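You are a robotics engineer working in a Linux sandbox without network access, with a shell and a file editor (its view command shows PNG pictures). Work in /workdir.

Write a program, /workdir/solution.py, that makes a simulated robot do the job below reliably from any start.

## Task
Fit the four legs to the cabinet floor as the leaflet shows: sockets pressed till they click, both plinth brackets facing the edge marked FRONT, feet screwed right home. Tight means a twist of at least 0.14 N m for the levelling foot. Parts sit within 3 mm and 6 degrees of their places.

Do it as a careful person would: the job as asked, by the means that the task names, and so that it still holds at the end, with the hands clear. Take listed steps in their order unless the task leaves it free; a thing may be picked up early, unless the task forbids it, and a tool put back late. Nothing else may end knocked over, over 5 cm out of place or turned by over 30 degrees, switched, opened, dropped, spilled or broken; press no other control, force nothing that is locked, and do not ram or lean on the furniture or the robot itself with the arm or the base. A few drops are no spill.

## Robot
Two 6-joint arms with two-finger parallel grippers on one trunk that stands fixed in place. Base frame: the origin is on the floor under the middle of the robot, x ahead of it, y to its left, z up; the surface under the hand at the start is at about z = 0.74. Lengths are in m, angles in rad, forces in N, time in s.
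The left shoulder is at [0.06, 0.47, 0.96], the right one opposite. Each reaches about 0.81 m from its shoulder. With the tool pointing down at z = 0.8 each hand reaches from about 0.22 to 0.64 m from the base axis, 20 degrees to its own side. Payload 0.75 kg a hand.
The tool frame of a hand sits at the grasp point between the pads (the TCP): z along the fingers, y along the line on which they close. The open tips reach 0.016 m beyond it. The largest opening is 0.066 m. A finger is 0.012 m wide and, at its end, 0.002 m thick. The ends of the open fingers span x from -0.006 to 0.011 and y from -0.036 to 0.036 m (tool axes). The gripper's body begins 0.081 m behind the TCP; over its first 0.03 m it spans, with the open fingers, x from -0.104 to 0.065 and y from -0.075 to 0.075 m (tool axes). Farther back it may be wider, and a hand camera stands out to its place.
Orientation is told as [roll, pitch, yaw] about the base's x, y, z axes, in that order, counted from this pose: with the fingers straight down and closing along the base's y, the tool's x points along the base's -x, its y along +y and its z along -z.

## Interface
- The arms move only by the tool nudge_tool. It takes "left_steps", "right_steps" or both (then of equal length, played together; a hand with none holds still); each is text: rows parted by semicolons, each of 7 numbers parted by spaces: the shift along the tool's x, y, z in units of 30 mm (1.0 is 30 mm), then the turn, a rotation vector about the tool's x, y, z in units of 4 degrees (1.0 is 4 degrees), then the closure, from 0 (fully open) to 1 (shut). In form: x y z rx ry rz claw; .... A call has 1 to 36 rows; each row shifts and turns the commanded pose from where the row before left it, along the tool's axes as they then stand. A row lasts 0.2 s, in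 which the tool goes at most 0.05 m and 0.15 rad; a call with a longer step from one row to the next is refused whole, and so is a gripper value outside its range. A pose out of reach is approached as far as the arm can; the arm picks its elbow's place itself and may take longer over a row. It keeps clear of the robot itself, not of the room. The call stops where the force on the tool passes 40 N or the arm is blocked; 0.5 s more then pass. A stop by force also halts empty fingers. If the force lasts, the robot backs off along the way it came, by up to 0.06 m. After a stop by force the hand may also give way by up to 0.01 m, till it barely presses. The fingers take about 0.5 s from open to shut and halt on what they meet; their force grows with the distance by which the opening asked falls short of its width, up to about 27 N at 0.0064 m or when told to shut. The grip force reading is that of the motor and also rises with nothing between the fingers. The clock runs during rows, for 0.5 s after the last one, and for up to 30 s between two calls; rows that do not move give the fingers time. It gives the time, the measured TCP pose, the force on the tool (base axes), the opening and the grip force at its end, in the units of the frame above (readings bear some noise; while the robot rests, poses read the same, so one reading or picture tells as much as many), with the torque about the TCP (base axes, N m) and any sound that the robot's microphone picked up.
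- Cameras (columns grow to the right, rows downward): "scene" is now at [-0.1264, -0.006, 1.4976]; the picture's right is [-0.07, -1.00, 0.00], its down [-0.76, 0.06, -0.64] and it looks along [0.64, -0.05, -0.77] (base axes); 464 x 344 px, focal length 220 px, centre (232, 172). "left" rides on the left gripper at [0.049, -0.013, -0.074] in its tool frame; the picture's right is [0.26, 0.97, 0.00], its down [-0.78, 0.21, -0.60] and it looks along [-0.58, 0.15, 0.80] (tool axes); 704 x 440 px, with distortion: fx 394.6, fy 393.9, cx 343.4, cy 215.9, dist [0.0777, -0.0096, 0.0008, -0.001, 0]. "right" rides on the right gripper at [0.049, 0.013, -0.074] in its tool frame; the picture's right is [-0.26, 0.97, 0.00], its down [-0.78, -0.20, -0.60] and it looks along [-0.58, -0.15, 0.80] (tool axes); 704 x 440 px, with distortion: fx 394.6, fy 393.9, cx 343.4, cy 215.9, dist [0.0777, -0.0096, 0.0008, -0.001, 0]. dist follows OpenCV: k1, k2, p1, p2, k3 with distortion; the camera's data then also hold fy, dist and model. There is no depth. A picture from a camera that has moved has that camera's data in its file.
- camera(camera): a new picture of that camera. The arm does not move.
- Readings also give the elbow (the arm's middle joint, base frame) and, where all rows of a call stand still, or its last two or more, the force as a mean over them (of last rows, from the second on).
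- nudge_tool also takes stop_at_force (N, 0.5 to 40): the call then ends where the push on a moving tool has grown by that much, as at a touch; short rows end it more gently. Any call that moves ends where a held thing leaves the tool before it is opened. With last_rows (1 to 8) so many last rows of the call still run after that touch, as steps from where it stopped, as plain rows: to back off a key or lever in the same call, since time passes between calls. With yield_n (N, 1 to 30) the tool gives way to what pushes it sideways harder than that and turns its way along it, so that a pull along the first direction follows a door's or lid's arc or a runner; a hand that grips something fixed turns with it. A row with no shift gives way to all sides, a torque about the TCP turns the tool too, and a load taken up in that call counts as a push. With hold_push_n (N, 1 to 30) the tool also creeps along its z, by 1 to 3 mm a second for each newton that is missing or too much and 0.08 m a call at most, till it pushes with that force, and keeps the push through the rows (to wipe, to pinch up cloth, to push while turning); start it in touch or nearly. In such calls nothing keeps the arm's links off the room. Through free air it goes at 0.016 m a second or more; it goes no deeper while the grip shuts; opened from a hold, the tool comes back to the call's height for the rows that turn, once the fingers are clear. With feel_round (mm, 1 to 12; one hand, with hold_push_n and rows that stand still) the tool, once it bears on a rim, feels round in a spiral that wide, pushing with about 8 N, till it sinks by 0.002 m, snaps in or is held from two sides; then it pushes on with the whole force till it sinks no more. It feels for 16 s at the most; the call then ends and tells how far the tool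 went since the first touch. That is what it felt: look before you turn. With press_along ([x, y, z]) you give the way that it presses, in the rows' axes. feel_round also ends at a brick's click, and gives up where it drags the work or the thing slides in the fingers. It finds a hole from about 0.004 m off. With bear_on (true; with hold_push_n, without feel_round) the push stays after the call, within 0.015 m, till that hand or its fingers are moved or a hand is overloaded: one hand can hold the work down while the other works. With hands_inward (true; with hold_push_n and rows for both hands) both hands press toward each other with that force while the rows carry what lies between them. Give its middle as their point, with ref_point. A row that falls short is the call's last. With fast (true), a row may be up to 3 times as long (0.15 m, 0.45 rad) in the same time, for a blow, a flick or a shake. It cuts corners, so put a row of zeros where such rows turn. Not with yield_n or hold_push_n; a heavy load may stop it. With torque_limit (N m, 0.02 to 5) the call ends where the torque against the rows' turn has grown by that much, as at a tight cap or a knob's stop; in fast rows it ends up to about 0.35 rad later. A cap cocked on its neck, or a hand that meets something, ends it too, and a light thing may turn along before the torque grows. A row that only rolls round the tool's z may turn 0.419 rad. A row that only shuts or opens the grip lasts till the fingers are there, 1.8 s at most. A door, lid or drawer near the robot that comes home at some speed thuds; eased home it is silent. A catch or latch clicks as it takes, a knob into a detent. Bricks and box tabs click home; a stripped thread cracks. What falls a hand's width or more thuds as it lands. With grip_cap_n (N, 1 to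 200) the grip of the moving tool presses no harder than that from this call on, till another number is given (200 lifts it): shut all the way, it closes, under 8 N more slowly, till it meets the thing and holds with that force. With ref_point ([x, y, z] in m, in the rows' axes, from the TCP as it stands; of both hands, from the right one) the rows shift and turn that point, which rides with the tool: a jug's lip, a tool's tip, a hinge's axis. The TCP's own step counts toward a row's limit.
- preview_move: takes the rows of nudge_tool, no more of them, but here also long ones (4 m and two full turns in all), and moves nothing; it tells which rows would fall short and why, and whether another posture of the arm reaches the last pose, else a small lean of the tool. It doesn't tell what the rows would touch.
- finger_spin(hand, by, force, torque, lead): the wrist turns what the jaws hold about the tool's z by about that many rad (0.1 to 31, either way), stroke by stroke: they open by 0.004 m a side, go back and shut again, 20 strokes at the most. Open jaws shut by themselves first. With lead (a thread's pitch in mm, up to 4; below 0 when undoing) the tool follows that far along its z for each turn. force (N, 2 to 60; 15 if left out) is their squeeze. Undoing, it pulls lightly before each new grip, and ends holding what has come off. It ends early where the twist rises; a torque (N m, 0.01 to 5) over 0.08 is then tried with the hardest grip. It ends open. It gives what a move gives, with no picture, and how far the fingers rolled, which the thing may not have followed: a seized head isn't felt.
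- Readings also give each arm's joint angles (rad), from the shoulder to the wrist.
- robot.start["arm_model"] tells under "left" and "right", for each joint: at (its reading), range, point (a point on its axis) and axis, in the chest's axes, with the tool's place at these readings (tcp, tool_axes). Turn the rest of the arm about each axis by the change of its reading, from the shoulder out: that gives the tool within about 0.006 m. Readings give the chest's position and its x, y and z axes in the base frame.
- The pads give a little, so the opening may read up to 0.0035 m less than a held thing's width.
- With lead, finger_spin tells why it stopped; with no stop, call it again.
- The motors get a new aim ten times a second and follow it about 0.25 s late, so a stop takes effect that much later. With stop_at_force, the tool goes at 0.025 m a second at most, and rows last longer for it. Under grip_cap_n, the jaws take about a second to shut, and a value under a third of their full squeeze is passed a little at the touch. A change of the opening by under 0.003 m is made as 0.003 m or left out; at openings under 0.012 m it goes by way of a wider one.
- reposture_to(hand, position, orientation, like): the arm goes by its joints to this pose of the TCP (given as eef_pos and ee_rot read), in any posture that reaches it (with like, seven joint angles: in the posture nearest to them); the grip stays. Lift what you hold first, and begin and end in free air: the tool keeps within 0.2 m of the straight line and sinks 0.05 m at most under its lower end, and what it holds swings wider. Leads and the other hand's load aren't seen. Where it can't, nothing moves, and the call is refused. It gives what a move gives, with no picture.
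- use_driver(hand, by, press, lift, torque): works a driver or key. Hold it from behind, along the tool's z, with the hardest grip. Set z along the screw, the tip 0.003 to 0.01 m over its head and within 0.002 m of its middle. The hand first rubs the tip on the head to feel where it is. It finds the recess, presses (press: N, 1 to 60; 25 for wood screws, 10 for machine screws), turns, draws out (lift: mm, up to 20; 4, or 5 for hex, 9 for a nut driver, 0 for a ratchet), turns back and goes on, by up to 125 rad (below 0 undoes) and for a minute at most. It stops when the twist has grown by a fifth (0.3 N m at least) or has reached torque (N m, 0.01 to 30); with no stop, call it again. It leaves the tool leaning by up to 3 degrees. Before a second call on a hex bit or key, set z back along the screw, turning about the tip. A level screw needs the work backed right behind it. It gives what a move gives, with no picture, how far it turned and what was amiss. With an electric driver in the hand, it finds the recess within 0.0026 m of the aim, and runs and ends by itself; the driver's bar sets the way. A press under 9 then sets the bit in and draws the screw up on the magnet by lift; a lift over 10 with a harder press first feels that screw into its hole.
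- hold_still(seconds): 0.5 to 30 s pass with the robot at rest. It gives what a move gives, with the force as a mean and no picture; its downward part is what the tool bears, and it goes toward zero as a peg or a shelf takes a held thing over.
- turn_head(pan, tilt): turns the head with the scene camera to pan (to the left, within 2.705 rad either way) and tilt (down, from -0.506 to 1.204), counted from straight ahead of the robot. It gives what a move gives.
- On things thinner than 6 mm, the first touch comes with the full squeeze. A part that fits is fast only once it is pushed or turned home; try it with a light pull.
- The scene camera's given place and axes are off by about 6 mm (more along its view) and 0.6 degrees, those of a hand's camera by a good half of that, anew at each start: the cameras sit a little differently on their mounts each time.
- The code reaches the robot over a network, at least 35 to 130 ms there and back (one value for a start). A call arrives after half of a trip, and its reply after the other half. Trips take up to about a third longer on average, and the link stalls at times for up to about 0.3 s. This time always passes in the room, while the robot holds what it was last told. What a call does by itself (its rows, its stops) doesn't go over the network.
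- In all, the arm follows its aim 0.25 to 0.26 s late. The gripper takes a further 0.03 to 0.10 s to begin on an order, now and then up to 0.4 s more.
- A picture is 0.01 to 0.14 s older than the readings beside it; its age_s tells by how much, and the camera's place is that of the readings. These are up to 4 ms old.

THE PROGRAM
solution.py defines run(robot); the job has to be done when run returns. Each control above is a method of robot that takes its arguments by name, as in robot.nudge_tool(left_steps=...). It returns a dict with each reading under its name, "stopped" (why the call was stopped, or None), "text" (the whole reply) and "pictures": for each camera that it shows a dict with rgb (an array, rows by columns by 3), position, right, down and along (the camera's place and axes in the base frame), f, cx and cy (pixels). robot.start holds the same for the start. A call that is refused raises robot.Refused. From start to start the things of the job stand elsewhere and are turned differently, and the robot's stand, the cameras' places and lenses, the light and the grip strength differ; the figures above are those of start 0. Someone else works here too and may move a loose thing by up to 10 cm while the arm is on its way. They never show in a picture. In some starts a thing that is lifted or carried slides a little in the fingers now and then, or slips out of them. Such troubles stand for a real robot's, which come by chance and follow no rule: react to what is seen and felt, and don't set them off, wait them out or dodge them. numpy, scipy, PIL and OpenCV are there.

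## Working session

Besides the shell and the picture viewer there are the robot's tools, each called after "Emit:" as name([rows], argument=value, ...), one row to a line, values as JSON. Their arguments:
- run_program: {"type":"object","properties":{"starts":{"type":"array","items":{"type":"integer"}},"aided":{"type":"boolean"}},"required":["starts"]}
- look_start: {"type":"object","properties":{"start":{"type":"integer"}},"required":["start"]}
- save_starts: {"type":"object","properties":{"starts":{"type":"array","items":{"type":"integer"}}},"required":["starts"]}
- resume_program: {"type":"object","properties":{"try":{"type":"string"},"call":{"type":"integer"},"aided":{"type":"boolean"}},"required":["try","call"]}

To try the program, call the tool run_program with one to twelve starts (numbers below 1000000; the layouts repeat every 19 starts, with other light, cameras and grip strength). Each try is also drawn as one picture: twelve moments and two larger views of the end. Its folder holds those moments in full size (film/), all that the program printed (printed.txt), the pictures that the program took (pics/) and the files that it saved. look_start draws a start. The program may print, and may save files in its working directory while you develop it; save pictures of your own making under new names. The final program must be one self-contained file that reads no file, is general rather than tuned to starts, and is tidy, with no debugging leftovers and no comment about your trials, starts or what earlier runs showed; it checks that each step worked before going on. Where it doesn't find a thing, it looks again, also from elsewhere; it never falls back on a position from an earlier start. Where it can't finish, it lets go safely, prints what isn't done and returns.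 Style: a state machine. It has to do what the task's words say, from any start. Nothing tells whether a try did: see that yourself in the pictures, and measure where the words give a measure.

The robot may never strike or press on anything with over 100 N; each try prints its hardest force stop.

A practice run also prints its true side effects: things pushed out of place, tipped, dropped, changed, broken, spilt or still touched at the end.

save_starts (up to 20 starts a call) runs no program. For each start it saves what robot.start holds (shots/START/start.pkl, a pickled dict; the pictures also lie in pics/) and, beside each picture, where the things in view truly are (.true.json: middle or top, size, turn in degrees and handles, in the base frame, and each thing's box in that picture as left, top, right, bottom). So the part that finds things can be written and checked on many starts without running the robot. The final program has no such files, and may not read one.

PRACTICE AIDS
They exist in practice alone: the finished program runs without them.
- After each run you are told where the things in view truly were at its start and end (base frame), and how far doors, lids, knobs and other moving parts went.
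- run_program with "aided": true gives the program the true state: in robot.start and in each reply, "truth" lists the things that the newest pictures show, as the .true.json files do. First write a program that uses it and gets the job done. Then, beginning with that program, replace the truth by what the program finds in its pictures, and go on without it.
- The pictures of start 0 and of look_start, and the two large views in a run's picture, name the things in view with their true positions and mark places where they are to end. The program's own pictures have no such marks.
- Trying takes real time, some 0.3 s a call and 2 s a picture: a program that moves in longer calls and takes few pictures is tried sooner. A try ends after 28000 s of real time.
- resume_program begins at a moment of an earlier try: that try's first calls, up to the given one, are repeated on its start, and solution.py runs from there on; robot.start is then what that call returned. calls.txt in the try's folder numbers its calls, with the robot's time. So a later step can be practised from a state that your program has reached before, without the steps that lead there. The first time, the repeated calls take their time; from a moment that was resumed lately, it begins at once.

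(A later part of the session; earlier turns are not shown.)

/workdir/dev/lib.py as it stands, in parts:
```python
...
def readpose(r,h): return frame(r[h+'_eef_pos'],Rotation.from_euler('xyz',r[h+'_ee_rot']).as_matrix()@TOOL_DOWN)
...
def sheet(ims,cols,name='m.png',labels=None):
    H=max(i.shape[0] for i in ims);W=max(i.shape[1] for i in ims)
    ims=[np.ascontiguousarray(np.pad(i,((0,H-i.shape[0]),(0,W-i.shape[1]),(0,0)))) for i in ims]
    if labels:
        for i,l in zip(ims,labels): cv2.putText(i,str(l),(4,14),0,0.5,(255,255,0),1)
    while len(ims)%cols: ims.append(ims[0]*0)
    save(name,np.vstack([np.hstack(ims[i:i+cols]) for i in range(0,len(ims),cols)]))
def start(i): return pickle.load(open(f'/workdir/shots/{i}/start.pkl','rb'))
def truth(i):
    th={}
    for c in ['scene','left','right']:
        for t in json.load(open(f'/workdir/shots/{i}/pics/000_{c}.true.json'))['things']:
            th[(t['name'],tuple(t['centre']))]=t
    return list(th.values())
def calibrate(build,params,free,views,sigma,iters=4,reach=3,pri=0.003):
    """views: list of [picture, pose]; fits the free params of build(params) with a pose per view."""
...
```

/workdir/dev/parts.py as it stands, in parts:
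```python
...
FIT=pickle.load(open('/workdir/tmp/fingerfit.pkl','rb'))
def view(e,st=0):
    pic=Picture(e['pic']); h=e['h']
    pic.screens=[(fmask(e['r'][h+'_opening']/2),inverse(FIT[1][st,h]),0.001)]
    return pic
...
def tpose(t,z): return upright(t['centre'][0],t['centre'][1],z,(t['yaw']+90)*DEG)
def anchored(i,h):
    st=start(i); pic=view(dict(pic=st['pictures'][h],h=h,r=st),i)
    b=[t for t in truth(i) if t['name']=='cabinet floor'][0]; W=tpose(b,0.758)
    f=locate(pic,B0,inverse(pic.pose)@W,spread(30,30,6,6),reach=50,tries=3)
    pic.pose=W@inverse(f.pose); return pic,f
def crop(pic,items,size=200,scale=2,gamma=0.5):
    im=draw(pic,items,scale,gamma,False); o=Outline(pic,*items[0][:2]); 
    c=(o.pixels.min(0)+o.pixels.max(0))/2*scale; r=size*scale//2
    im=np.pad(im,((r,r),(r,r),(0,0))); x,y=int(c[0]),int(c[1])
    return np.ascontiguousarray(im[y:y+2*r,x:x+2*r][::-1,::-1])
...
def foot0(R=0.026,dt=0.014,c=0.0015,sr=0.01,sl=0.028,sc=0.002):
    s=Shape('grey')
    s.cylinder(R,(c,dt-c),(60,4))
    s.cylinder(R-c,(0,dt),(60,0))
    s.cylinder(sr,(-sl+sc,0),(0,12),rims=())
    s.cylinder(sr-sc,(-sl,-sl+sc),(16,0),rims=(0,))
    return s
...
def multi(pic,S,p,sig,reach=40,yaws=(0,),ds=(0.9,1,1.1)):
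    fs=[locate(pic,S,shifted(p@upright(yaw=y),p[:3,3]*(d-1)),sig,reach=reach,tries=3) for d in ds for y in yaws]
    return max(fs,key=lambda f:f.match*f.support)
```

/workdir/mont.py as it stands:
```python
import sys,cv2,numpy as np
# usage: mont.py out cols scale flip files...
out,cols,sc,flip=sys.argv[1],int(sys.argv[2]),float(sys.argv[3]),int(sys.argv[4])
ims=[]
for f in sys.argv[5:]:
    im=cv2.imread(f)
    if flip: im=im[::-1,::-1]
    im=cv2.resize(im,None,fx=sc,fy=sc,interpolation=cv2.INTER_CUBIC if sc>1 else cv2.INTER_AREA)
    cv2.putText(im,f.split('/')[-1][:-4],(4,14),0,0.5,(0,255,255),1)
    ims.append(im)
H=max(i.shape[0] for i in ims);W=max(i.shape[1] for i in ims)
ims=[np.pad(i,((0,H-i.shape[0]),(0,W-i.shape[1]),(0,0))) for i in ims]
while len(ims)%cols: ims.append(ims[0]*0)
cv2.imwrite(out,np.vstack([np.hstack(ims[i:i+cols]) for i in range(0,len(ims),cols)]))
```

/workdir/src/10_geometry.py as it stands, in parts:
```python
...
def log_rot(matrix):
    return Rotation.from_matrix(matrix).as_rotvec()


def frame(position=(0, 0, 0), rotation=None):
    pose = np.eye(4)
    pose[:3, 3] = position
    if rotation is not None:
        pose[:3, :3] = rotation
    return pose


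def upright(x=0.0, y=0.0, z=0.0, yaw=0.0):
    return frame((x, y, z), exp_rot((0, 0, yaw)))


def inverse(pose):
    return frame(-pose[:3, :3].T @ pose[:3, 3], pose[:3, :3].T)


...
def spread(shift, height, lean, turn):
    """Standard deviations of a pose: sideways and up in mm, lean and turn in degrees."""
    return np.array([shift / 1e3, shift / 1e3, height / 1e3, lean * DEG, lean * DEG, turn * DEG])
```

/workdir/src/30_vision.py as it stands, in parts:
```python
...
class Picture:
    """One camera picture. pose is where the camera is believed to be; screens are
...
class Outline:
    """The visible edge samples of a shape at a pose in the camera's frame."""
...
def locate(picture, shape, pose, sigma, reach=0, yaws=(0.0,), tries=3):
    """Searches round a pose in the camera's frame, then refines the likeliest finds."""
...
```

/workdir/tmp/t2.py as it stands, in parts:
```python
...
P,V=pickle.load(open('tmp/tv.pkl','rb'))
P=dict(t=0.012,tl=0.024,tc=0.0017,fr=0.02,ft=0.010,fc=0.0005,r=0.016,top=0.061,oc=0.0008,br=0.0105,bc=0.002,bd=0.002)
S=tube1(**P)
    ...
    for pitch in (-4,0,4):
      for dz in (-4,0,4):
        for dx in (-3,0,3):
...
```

View /workdir/tmp/m.png

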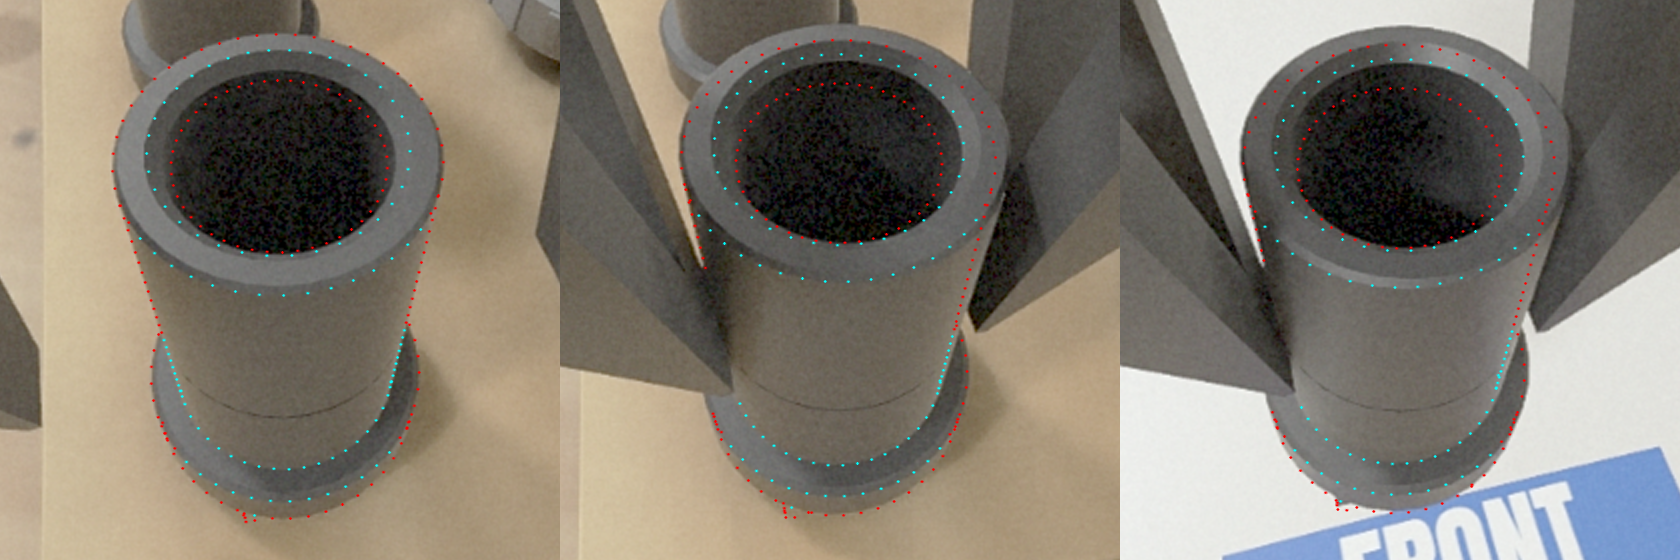

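```bash
cd /workdir; sed -i 's/oc=0.0008,br=0.0105,bc=0.002,bd=0.002)$/oc=0.001,br=0.01125,bc=0.0015,bd=0.0015)/; s/for dz in (-4,0,4)/for dz in (-6,-3,0,3)/' tmp/t2.py; python3 tmp/t2.py
```

```text
[153, 150, 118, 112, 112, 98, 98, 96, 95, 95, 94, 93, 91, 90, 89, 88, 84, 80, 78, 77, 75, 73, 71, 68, 66, 66, 65, 63, 63, 63, 56, 56, 56, 49, 43, 42]
[  2.1567   0.9052 -43.9825   1.8821  -2.3864   0.0753]
[169, 138, 133, 119, 118, 115, 110, 107, 98, 97, 90, 86, 84, 80, 75, 73, 73, 73, 72, 69, 69, 68, 66, 65, 64, 62, 62, 60, 58, 58, 56, 55, 54, 49, 47, 45]
[  2.6985   0.8696 -43.9847   1.8927  -3.2595  -0.2902]
[172, 146, 137, 125, 124, 118, 113, 108, 102, 101, 94, 93, 89, 85, 83, 82, 77, 75, 71, 70, 69, 68, 68, 68, 65, 64, 62, 60, 59, 56, 56, 54, 46, 45, 43, 40]
[  2.6812   0.8688 -44.0806   1.9292  -3.1426  -0.275 ]
rms 0.33 t=12.08(0.04) tl=24.49(0.09) tc=1.78(0.08) ft=10.22(0.09) r=16.04(0.03) top=62.02(0.18) oc=0.71(0.05) br=11.43(0.03) bc=1.57(0.03) bd=1.55(0.05)
rms 0.32 t=12.09(0.04) tl=24.58(0.09) tc=1.80(0.08) ft=10.11(0.08) r=16.02(0.03) top=62.12(0.17) oc=0.70(0.05) br=11.42(0.03) bc=1.57(0.03) bd=1.54(0.05)
rms 0.31 t=12.09(0.04) tl=24.59(0.09) tc=1.79(0.08) ft=10.08(0.08) r=16.02(0.03) top=62.11(0.17) oc=0.70(0.05) br=11.42(0.03) bc=1.57(0.03) bd=1.54(0.05)
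[  2.5969   0.9237 -45.8376   2.0475  -2.132   -1.8183]
[  3.1307   0.8434 -45.8135   2.0102  -2.9917  -3.5808]
[  3.1353   0.8451 -45.864    1.9826  -2.9626  -3.5713]
```

View /workdir/tmp/m.png

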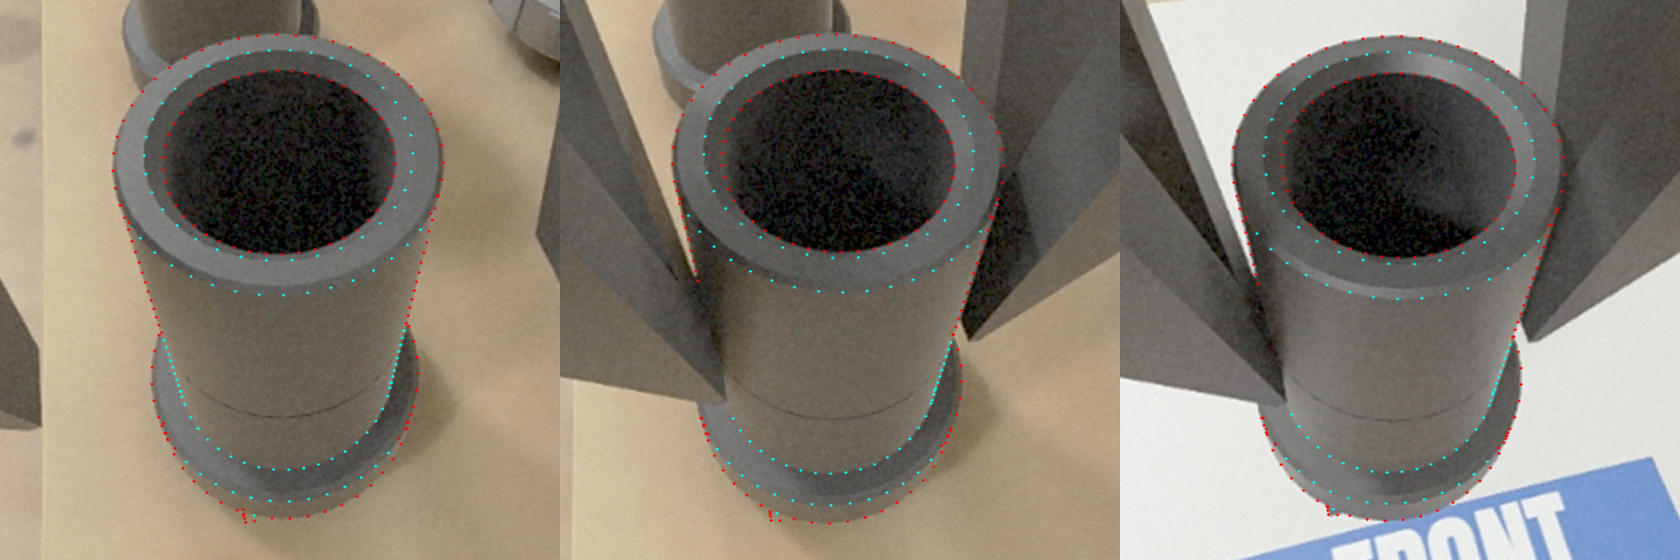

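```bash
cd /workdir; cat >> dev/parts.py <<'E'
TP=dict(t=0.012,tl=0.024,tc=0.0018,fr=0.02,ft=0.010,fc=0.0005,r=0.016,top=0.0616,oc=0.0007,br=0.0114,bc=0.00157,bd=0.00155)
E
cat > tmp/ft.py <<'E'
import sys; sys.path.insert(0,'dev')
from parts import *
L=pickle.load(open('runs/005_start0/log.pkl','rb'))
P=dict(R=0.026,dt=0.014,c=0.0015,sr=0.01,sl=0.028,sc=0.002)
S=foot0(**P); V=[]
M=FIT[1][0,'right']
W=upright(0.439,-0.480,0.774,0)
ds=np.arange(0.84,1.17,0.04)
for i in (26,27,28,30,33):
    pic=view(L[i]); f=multi(pic,S,inverse(Picture(L[min(i,28)]['pic']).pose)@W,spread(8,8,4,1),50,ds=ds); V.append([pic,f.pose]); print(i,f.match,f.support,gap(frame(rotation=TOOL_DOWN),M@f.pose)*np.r_[[1e3]*3,[1/DEG]*3])
inh=M@V[3][1]
for i in (31,32):
    pic=view(L[i]); f=multi(pic,S,inverse(pic.pose)@readpose(L[i]['r'],'right')@inh,spread(10,10,6,1),60,ds=ds); V.append([pic,f.pose]); print(i,f.match,f.support)
for i in (35,36):
    pic=view(L[i]); f=multi(pic,S,inverse(pic.pose)@readpose(L[34]['r'],'right')@inh,spread(10,10,4,1),60,ds=ds); V.append([pic,f.pose]); print(f.match)
for rep in range(3): P=calibrate(foot0,P,['dt','c','sr','sl','sc'],V,spread(4,4,3,1),pri=0.002)
S=foot0(**P)
sheet([crop(v[0],[(S,v[1])],*((300,1) if n not in (0,5,6,8) else (150,2))) for n,v in enumerate(V)],5)
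E
python3 tmp/ft.py;  python3 mont.py tmp/m2.png 2 1.2 1 runs/003_start0/pics/012_left.png runs/003_start0/pics/019_left.png
```

```text
26 0.7465174779593333 91.61133756585602 [ -3.2937   3.5064 -78.6106   1.0876  -0.9001 -21.8214]
27 0.8146909968105743 116.92347607990828 [ -1.0156   0.9653 -12.1611   1.0274  -1.993  -21.8431]
28 0.8307363677787757 118.80152122987097 [ -0.5501   0.1131 -11.542    0.9207  -2.0033 -21.8596]
30 0.7974461740624331 114.59330923041652 [ -0.502    0.1197 -11.6245   0.9712  -2.2194 -21.8573]
33 0.7487884789765209 102.0655228611028 [ -0.5018   0.0679 -11.7404   0.635   -2.1513 -21.8557]
31 0.6627799057099673 120.71125174688407
32 0.7049450190848374 130.58585635174236
0.801614015695191
0.6889027470495797
rms 0.52 dt=13.94(0.09) c=1.45(0.02) sr=9.77(0.08) sl=27.43(0.15) sc=1.11(0.25)
rms 0.52 dt=13.86(0.09) c=1.46(0.02) sr=9.72(0.08) sl=27.27(0.15) sc=1.03(0.25)
rms 0.52 dt=13.83(0.09) c=1.46(0.02) sr=9.70(0.08) sl=27.22(0.15) sc=1.01(0.25)
```

View /workdir/tmp/m.png

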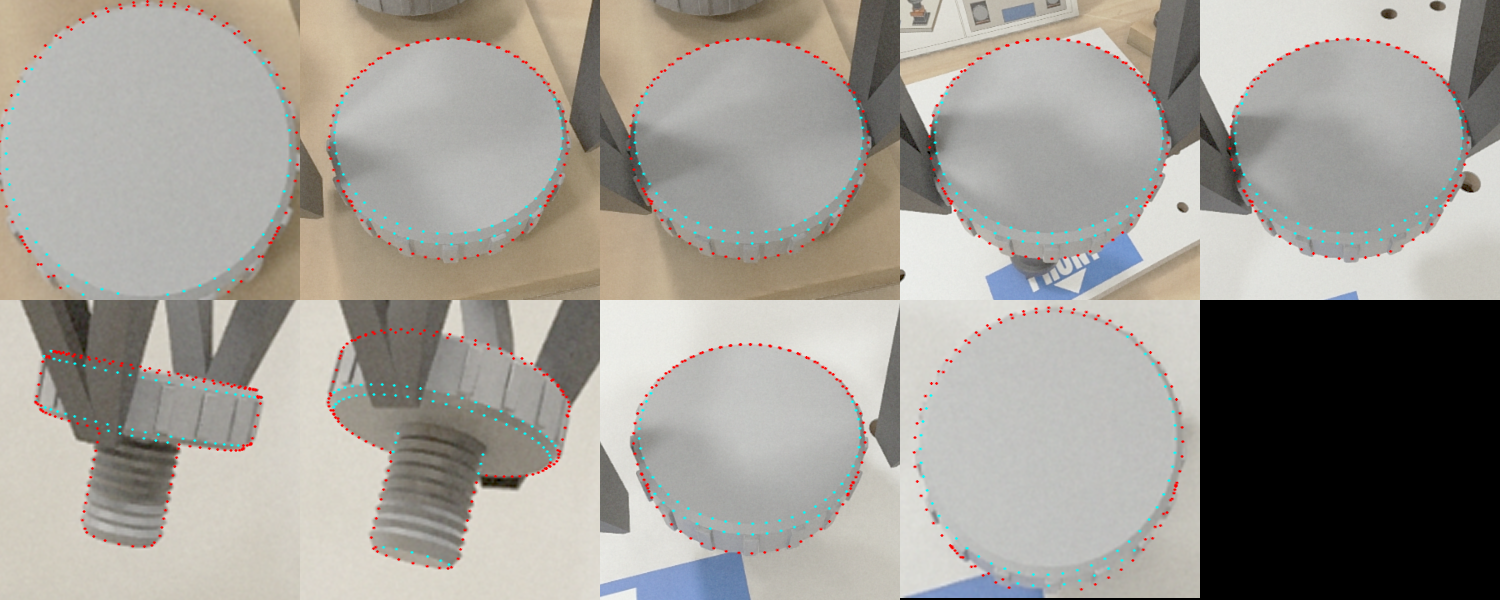

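View /workdir/tmp/m2.png

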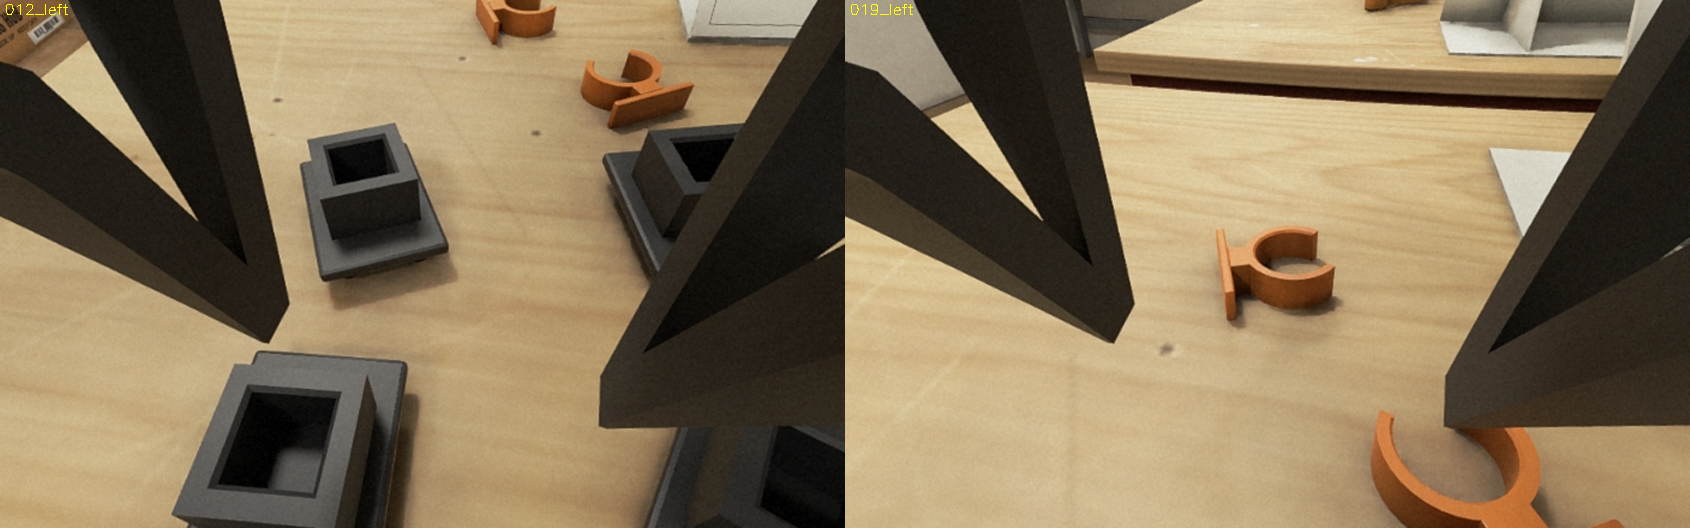

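```bash
cd /workdir; cat >> dev/parts.py <<'E'
def bracket0(ri=0.0165,ro=0.020,gy=0.0145,h=0.016,nw=0.005,p0=0.029,p1=0.032,pw=0.024):
    s=Shape('orange'); g=np.arcsin(gy/0.02)
    n=np.arcsin(nw/ro)
    for z in (0,h):
        s.arc(ri,z,36,span=(g,2*np.pi-g))
        s.arc(ro,z,18,span=(g,np.pi-n)); s.arc(ro,z,18,span=(np.pi+n,2*np.pi-g))
    edges=np.linspace(g,2*np.pi-g,13)
    for a,b in zip(edges,edges[1:]):
        s.prism([(r*np.cos(x),r*np.sin(x)) for r,xs in ((ro,np.linspace(a,b,4)),(ri+0.0003,(a,b))) for x in xs],(0,h))
    for w in (1,-1):
        for r in (ri,ro): s.line((r*np.cos(g),w*r*np.sin(g),0),(r*np.cos(g),w*r*np.sin(g),h),5)
        s.line((ri*np.cos(g),w*ri*np.sin(g),h),(ro*np.cos(g),w*ro*np.sin(g),h),2)
        for z in (0,h): s.line((-ro,w*nw,z),(-p0,w*nw,z),3)
    s.prism([(x,y) for x in (-p0,-ri-0.001) for y in (-nw,nw)],(0,h))
    s.box((-p1,-p0),(-pw,pw),(0,h),(1,18,5))
    s.barrels.append((np.zeros(2),ro,(0,h),5))
    return s
E
cat > tmp/br.py <<'E'
import sys; sys.path.insert(0,'dev')
from parts import *
P=dict(ri=0.0165,ro=0.020,gy=0.0145,h=0.016,nw=0.005,p0=0.029,p1=0.032,pw=0.024)
S=bracket0(**P); views=[]
for i in range(19):
    pic,f=anchored(i,'left')
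    for t in truth(i):
        if t['name']!='plinth bracket': continue
        p=inverse(pic.pose)@tpose(t,0.74)@upright(0.009); o=Outline(pic,S,p)
        if len(o.points)<120: continue
        g=locate(pic,S,p,spread(5,2,1,3),reach=14,tries=2)
        if g.match>0.55: views.append([pic,g.pose])
print(len(views))
V=[]
for n in ('012','019'):
    d=json.load(open(f'runs/003_start0/pics/{n}_left.json')); d['rgb']=cv2.imread(f'runs/003_start0/pics/{n}_left.png')[...,::-1]
    pic=view(dict(pic=d,h='left',r={'left_opening':0.066}))
    for t in truth(0):
        if t['name']=='plinth bracket':
            f=multi(pic,S,inverse(pic.pose)@tpose(t,0.74)@upright(0.009),spread(10,10,5,5),70,ds=(0.9,0.95,1,1.05,1.1)); print(n,f.match,f.support)
            if f.match>0.3: V.append([pic,f.pose])
for rep in range(3): P=calibrate(bracket0,P,['ri','ro','gy','h','nw','p0','p1','pw'],views+V,spread(4,1,1,3),pri=0.003)
S=bracket0(**P)
sheet([crop(v[0],[(S,v[1])],75,4) for v in views[:6]]+[crop(v[0],[(S,v[1])],150,2) for v in V],5)
E
python3 tmp/br.py
```

```text
37
012 0.7834243134462986 146.7591233960033
012 0.8641885419574855 113.4764214920134
019 0.7757715792227231 62.840526667168554
019 0.7296770073165163 146.89650244992393
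rms 0.48 ri=16.22(0.04) ro=20.73(0.04) gy=14.37(0.06) h=14.45(0.06) nw=7.54(0.10) p0=27.55(0.09) p1=31.94(0.07) pw=23.30(0.07)
rms 0.46 ri=16.19(0.04) ro=20.77(0.04) gy=14.43(0.06) h=14.40(0.06) nw=7.57(0.10) p0=27.34(0.08) p1=31.98(0.07) pw=23.26(0.07)
rms 0.46 ri=16.18(0.04) ro=20.76(0.04) gy=14.44(0.06) h=14.38(0.06) nw=7.57(0.10) p0=27.30(0.08) p1=31.95(0.07) pw=23.24(0.07)
```

View /workdir/tmp/m.png

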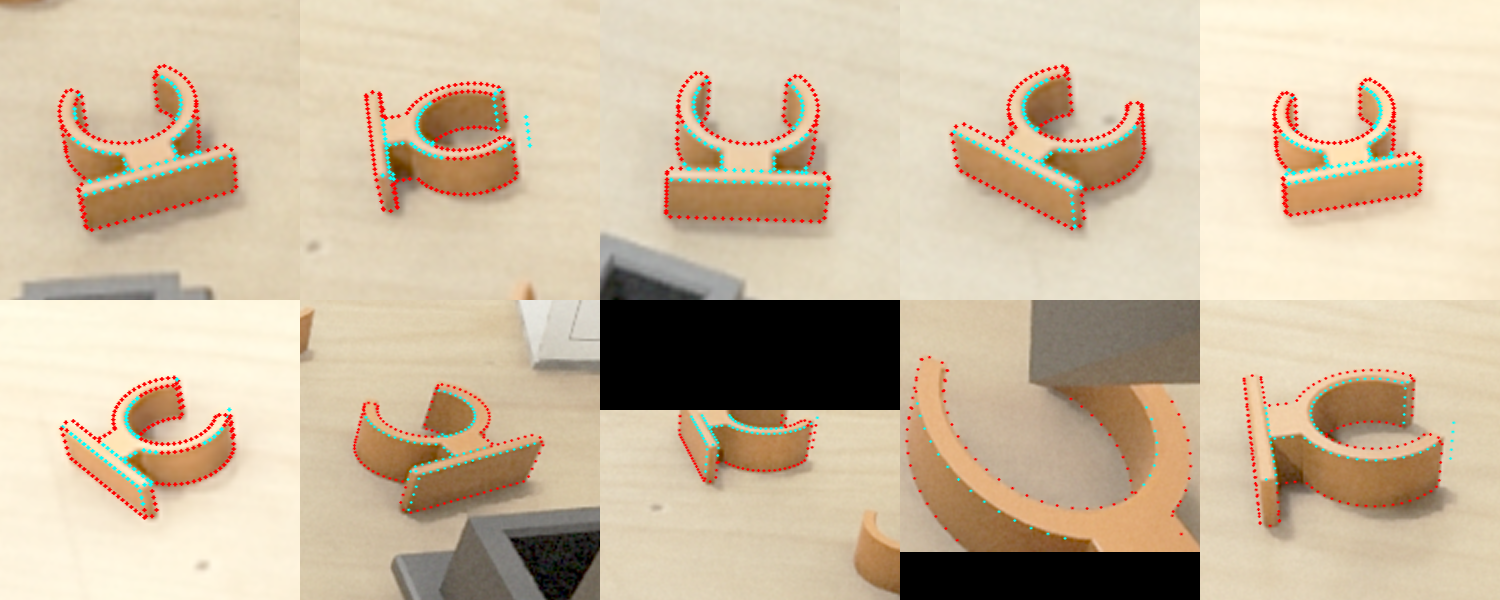

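```bash
cd /workdir; cat tmp/c.py; python3 - <<'E'
import sys; sys.path.insert(0,'dev')
from old import *
st=start(0)
for h in ('left','right'):
    m=st['arm_model'][h]
    for k,v in m.items(): print(h,k,np.round(v,4).tolist())
print([k for k in st]); print({k:v for k,v in st['pictures']['left'].items() if k!='rgb'})
L=pickle.load(open('runs/005_start0/log.pkl','rb')); print(L[7]['r'])
E
```

```text
import sys; sys.path.insert(0,'dev')
from old import *
data=pickle.load(open('tmp/caldata.pkl','rb'))
def model(k,d,x,opt):
    q=d['q']; T,P,A=k.fk(q,True)
    lever=lambda j,p: np.cross(p-P[j],[0,0,-1])@A[j]
    g=np.array([0,lever(1,(P[2]+P[4])/2),lever(2,P[4]),lever(3,T[:3,3]),lever(4,T[:3,3]),0])
    J=k.jac(q); tau=J.T@d['F']
    dq=x[:6]+g*x[12:18]*opt['sag']+x[18:24]*np.tanh(tau/np.array([.5,.5,.5,.1,.1,.05]))*opt['play']
    tool=d['tool']@inverse(T)@k.fk(q+dq)
    base=frame(x[24:27]*opt['base'],exp_rot(x[27:30]*opt['base']))
    base=frame(k.pt[1])@base@frame(-k.pt[1])
    return base@nudged(tool,x[6:12])@inverse(d['tool'])@d['cam']
pri=np.r_[[3*DEG]*6,[0.004]*3,[1*DEG]*3,[0.05]*6,[0.3*DEG]*6,[0.003]*3,[1*DEG]*3,[0.001,0.001,0.001,0.5*DEG]]
for opt in (dict(sag=0,play=0,base=0),dict(sag=1,play=0,base=0),dict(sag=1,play=1,base=0),dict(sag=1,play=1,base=1)):
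  print(opt)
  for (si,h),D in data.items():
    k=Kin(start(si)['arm_model'][h])
    def errs(x): return [gap(d['fit'],inverse(model(k,d,x,opt))@d['TB']@upright(*x[30:34])) for d in D]
    W=[]
    for d in D:
        # express in the frame of the tool
        W.append(np.linalg.cholesky(np.linalg.inv(np.linalg.inv(d['info']+np.eye(6))+np.diag(spread(0.5,0.5,0.15,0.15)**2))).T)
    def res(x): return np.r_[np.concatenate([w@e for w,e in zip(W,errs(x))]),x/pri]
    x=np.zeros(34); r0=res(x); Jm=np.stack([(res(x+1e-6*e)-r0)/1e-6 for e in np.eye(34)],1)
    for it in range(12):
        r=res(x); n=len(D)*6
        w=np.ones(len(r))
        if it>1: w[:n]=np.repeat(1/(1+(r[:n].reshape(-1,6)**2).mean(1)/2),6)
        x=x-np.linalg.solve(Jm.T@(Jm*w[:,None]),Jm.T@(w*r))
    E=[]
    for d in D:
        m=inverse(d['cam'])@d['tool']
        a=model(k,d,x,opt)@m; b=d['TB']@upright(*x[30:34])@inverse(d['fit'])@m
        E.append(np.r_[(b[:3,3]-a[:3,3])*1e3,log_rot(b[:3,:3]@a[:3,:3].T)/DEG])
    E=np.array(E)
    print(si,h,'med',np.median(np.abs(E),0).round(2),'p90',np.percentile(np.abs(E),90,axis=0).round(2))
    if opt['play'] and not opt['base']: print('     dq',(x[:6]/DEG).round(1),'mount',(x[6:9]*1e3).round(1),(x[9:12]/DEG).round(1),'sag',x[12:18].round(3),'play',(x[18:24]/DEG).round(2))
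    if opt['base'] and si==5 and h=='left':
        for d,e in zip(D,E): print(d['i'],e.round(2))
left at [0.9032, 0.2796, 0.0, 1.3978, 0.0005, 1.4867, 0.8968]
left range [[-3.0543, 3.0543], [-1.8151, 1.2217], [0.0, 0.0], [0.0349, 3.1067], [-3.0543, 3.0543], [-1.8326, 2.1991], [-3.0543, 3.0543]]
left point [[0.06, 0.47, -0.048], [0.06, 0.47, 0.0], [0.06, 0.47, 0.0], [0.1467, 0.36, 0.2719], [0.2698, 0.2039, 0.2506], [0.3314, 0.1258, 0.24], [0.3299, 0.1276, 0.1353]]
left axis [[0.0, 0.0, -1.0], [0.7853, 0.6192, 0.0], [0.0, 0.0, 0.0], [0.7853, 0.6192, 0.0], [-0.6156, 0.7808, 0.1064], [0.7852, 0.6192, -0.0006], [0.0143, -0.0172, 0.9997]]Traceback (most recent call last):
  File "<stdin>", line 6, in <module>
    return _wrapfunc(a, 'round', decimals=decimals, out=out)
    return _wrapit(obj, method, *args, **kwds)
    result = getattr(arr, method)(*args, **kwds)
numpy._core._exceptions._UFuncOutputCastingError: Cannot cast ufunc 'multiply' output from dtype('float64') to dtype('bool') with casting rule 'same_kind'
```

```bash
cd /workdir; python3 - <<'E'
import sys; sys.path.insert(0,'dev')
from old import *
st=start(0)
print(st['arm_model']['right'])
print([k for k in st]); print({k:v for k,v in st['pictures']['left'].items() if k!='rgb'})
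L=pickle.load(open('runs/005_start0/log.pkl','rb')); print({k:v for k,v in L[7]['r'].items() if k not in('truth','arm_model')})
E
python3 tmp/c.py 2>&1 | grep -v '^[0-9]* \[' | cut -c1-260 | head -32; sed -n 1,12p runs/005_start0/calls.txt | cut -c1-200
```

```text
{'at': [0.89919, 0.25517, 0.0, 1.40604, 0.00052, 1.50203, 0.89291], 'range': [[-3.05433, 3.05433], [-1.81514, 1.22173], [0.0, 0.0], [0.03491, 3.10669], [-3.05433, 3.05433], [-1.8326, 2.19911], [-3.05433, 3.05433]], 'point': [[0.06, -0.47, -0.048], [0.06, -0.47, 0.0], [0.06, -0.47, 0.0], [0.143, -0.3656, 0.2753], [0.2669, -0.2097, 0.2572], [0.3289, -0.1317, 0.2482], [0.3275, -0.1335, 0.1435]], 'axis': [[0.0, 0.0, 1.0], [-0.7828, 0.6223, 0.0], [0.0, 0.0, 0.0], [-0.7828, 0.6223, 0.0], [0.6197, 0.7796, -0.0903], [-0.7828, 0.6223, 0.0004], [-0.0138, -0.0166, -0.9998]], 'slides': [False, False, False, False, False, False, False], 'tcp': [0.3262, -0.1351, 0.0485], 'tool_axes': [[-0.9999, -0.0052, 0.0131], [-0.0054, 0.9998, -0.0166], [-0.013, -0.0166, -0.9998]]}
['stopped', 'text', 'time_s', 'left_eef_pos', 'left_ee_rot', 'left_wrist_force', 'left_ft_torque', 'left_opening', 'left_gripper_force', 'left_joint angles', 'left_elbow', 'right_eef_pos', 'right_ee_rot', 'right_wrist_force', 'right_ft_torque', 'right_opening', 'right_gripper_force', 'right_joint angles', 'right_elbow', 'chest position', 'chest axes', 'head pan, tilt', 'pictures', 'arm_model']
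{'position': array([0.2815, 0.1147, 1.074 ]), 'right': array([-0.2502,  0.968 ,  0.0201]), 'down': array([0.7844, 0.1905, 0.5902]), 'along': array([ 0.5676,  0.1633, -0.807 ]), 'f': 394.6, 'cx': 343.4, 'cy': 215.9, 'fy': 393.9, 'dist': array([ 0.0777, -0.0096,  0.0008, -0.001 ,  0.    ]), 'model': 'radial', 'age_s': 0.04}
{'stopped': None, 'time_s': 13.5, 'left_eef_pos': [0.3987, 0.2096, 0.8378], 'left_ee_rot': [0.007, 0.03, -0.424], 'left_wrist_force': [-0.1, 0.3, -2.1], 'left_ft_torque': [-0.02, -0.03, 0.01], 'left_opening': 0.0557, 'left_gripper_force': 26.9, 'left_joint angles': [0.656, 0.45, 0.0, 1.709, 0.0, 1.014, 0.23], 'left_elbow': [0.206, 0.3581, 1.2039], 'right_eef_pos': [0.3497, -0.3486, 1.0457], 'right_ee_rot': [0.003, 0.005, -0.002], 'right_wrist_force': [1.5, 1.2, 0.5], 'right_ft_torque': [-0.03, -0.05, 0.0], 'right_opening': 0.066, 'right_gripper_force': 0.1, 'right_joint angles': [0.393, -0.145, 0.0, 1.782, 0.005, 1.508, 0.393], 'right_elbow': [0.0742, -0.4639, 1.265], "left joints allow a turn about the tool's z of": [3.316, -2.793], 'chest position': [0.0001, -0.0002, 0.96], 'chest axes': [[1.0, 0.0, 0.0], [0.0, 1.0, 0.0], [0.0, 0.0, 1.0]], 'head pan, tilt': [-0.073, 0.873]}
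{'sag': 0, 'play': 0, 'base': 0}
1 left med [0.31 0.39 0.39 0.12 0.12 0.1 ] p90 [1.46 2.17 1.23 0.42 0.53 0.28]
1 right med [0.25 0.39 0.43 0.05 0.12 0.05] p90 [1.29 0.84 1.31 0.14 0.24 0.26]
5 left med [0.4  0.4  0.63 0.08 0.11 0.16] p90 [1.35 1.21 1.13 0.34 0.31 0.27]
5 right med [0.39 0.37 0.54 0.08 0.1  0.08] p90 [2.14 2.03 2.43 0.34 0.34 0.32]
10 left med [0.14 0.23 0.32 0.07 0.05 0.05] p90 [0.49 0.45 0.92 0.19 0.13 0.08]
10 right med [0.14 0.24 0.38 0.05 0.06 0.05] p90 [0.86 0.72 1.69 0.21 0.18 0.1 ]
{'sag': 1, 'play': 0, 'base': 0}
1 left med [0.35 0.36 0.33 0.1  0.1  0.1 ] p90 [1.53 1.96 1.55 0.46 0.5  0.26]
1 right med [0.3  0.35 0.4  0.05 0.1  0.05] p90 [1.26 0.87 1.1  0.15 0.25 0.26]
5 left med [0.34 0.38 0.56 0.09 0.07 0.16] p90 [1.4  1.1  1.27 0.33 0.26 0.27]
5 right med [0.4  0.44 0.51 0.09 0.08 0.08] p90 [2.08 2.08 2.09 0.31 0.34 0.33]
10 left med [0.13 0.23 0.31 0.08 0.06 0.05] p90 [0.45 0.48 0.83 0.19 0.13 0.08]
10 right med [0.1  0.26 0.26 0.06 0.06 0.05] p90 [0.94 0.83 1.44 0.22 0.24 0.09]
{'sag': 1, 'play': 1, 'base': 0}
1 left med [0.37 0.36 0.47 0.09 0.08 0.09] p90 [1.47 1.92 1.6  0.43 0.49 0.28]
     dq [-0.9 -0.6 -0.1  3.1 -1.3  1.1] mount [ 5.5 -1.6 -3.4] [ 0.3  0.2 -0.1] sag [ 0.    -0.002  0.03   0.012  0.074  0.   ] play [ 0.    0.05 -0.    0.01  0.01 -0.05]
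1 right med [0.3  0.32 0.32 0.06 0.1  0.05] p90 [1.05 0.77 1.12 0.15 0.24 0.21]
     dq [ 0.1  0.5 -0.1 -0.8  0.1 -2.8] mount [-3.8 -0.5  3. ] [ 0.3  0.2 -0.3] sag [ 0.    -0.009  0.017 -0.037  0.023  0.   ] play [-0.02 -0.01  0.04  0.02  0.01  0.09]
5 left med [0.43 0.33 0.55 0.1  0.08 0.1 ] p90 [1.27 1.08 1.16 0.37 0.25 0.26]
     dq [-1.8 -0.2 -0.2  5.  -0.4 -0.5] mount [-0.6  1.8 -0.8] [-0.4  0.1  0.1] sag [ 0.    -0.002  0.041  0.007  0.037  0.   ] play [-0.    0.    0.04  0.02 -0.    0.11]
5 right med [0.49 0.45 0.51 0.08 0.07 0.08] p90 [2.09 1.91 1.97 0.3  0.33 0.31]
     dq [ 1.1  0.7 -0.3 -3.2  0.1 -0.7] mount [-2.2  0.8  4.4] [ 0.1 -0.2 -0.1] sag [ 0.    -0.006  0.017 -0.035  0.021  0.   ] play [ 0.   -0.02  0.02 -0.02  0.04  0.05]
10 left med [0.14 0.21 0.3  0.07 0.05 0.04] p90 [0.42 0.51 0.78 0.18 0.13 0.07]
     dq [-0.3 -0.2  0.1  1.7 -1.3 -0. ] mount [ 1.9 -1.  -2.9] [0.3 0.1 0. ] sag [ 0.    -0.004  0.01   0.022  0.025  0.   ] play [ 0.01  0.01  0.01 -0.01 -0.    0.01]
10 right med [0.13 0.3  0.26 0.06 0.06 0.05] p90 [0.92 0.84 1.45 0.22 0.24 0.09]
     dq [-1.7  0.5 -0.4  3.1  2.5  3. ] mount [ 5.1 -0.5 -5. ] [0.  0.2 0.3] sag [ 0.    -0.014  0.009  0.014  0.007  0.   ] play [-0.02  0.    0.01  0.   -0.   -0.  ]
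{'sag': 1, 'play': 1, 'base': 1}
1 left med [0.19 0.23 0.36 0.06 0.07 0.07] p90 [0.98 2.21 2.06 0.36 0.49 0.22]
1 right med [0.3  0.22 0.36 0.04 0.07 0.04] p90 [0.8  0.49 1.03 0.15 0.21 0.2 ]
5 left med [0.29 0.4  0.47 0.09 0.08 0.1 ] p90 [1.04 1.02 1.15 0.38 0.21 0.26]
5 right med [0.42 0.43 0.3  0.06 0.06 0.11] p90 [1.71 1.76 2.14 0.29 0.35 0.33]
1 2.2 s nudge_tool
2 3.5 s nudge_tool
3 3.5 s camera
4 4.9 s nudge_tool
5 5.0 s camera
6 6.8 s nudge_tool
7 6.8 s camera
8 8.3 s nudge_tool
9 8.4 s camera
10 9.3 s nudge_tool
11 9.4 s camera
12 10.7 s nudge_tool
```

```bash
cd /workdir; python3 - <<'E'
import sys; sys.path.insert(0,'dev')
from parts import *
for si in (1,5,10):
    for h in ('left','right'):
        X=FIT[1][si,h]@inverse(FIT[2][h]); print(si,h,X[:3,3]*1e3,log_rot(X[:3,:3])/DEG)
L=pickle.load(open('runs/007_start1/log.pkl','rb'))
for h in ('left','right'):
    ms=np.array([gap(FIT[2][h],inverse(readpose(e['r'],h))@Picture(e['pic']).pose) for e in L if e['h']==h])*np.r_[[1e3]*3,[1/DEG]*3]
    print(ms.mean(0),ms.std(0), np.abs(ms-ms.mean(0)).max(0)); print(ms[:5])
E
```

```text
1 left [ 4.9259 -1.6153 -4.3516] [0.0087 0.2781 0.0508]
1 right [-3.3261 -0.355   4.7839] [0.1416 0.2289 0.2906]
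5 left [-0.6786  1.5362  0.1258] [-0.3434  0.1432  0.1025]
5 right [-1.9277  0.9137  7.2592] [ 0.0228 -0.1682  0.1026]
10 left [ 1.8851 -1.098  -2.9577] [ 0.2285  0.1456 -0.2421]
10 right [ 5.5024 -0.1465 -4.7887] [ 0.1054  0.2534 -0.0823]
[-0.4091 -0.0474 -0.0036  0.047   0.0792  0.0793] [0.3468 0.4451 0.3732 0.0695 0.0943 0.065 ] [1.3395 1.2117 1.0495 0.1281 0.2705 0.2065]
[[-0.6118 -0.2107 -0.2296 -0.0067  0.1307  0.0641]
 [-0.6342  0.7145 -1.0531 -0.0469 -0.0924 -0.1272]
 [-0.8065 -0.0542 -0.3445 -0.0666 -0.0093 -0.004 ]
 [-0.794  -0.5839  0.1647  0.0286  0.1133  0.1433]
 [-0.6819  0.4584 -0.1369  0.0997  0.036   0.0978]]
[-0.7269 -0.1895 -0.4998  0.0641  0.0664  0.0627] [0.6182 0.3376 0.3053 0.0783 0.0515 0.042 ] [2.2422 0.6798 0.6974 0.1955 0.1618 0.1094]
[[-0.758   0.3475 -0.3238  0.0847  0.0401  0.0323]
 [-0.9534 -0.1796 -0.9652  0.0608  0.2282  0.0739]
 [-0.9505 -0.2265 -0.3897  0.0631  0.1236  0.062 ]
 [-1.0945 -0.2911  0.0421  0.0687  0.1049  0.1468]
 [-0.6412 -0.63   -0.6854  0.0255  0.1079  0.0643]]
```

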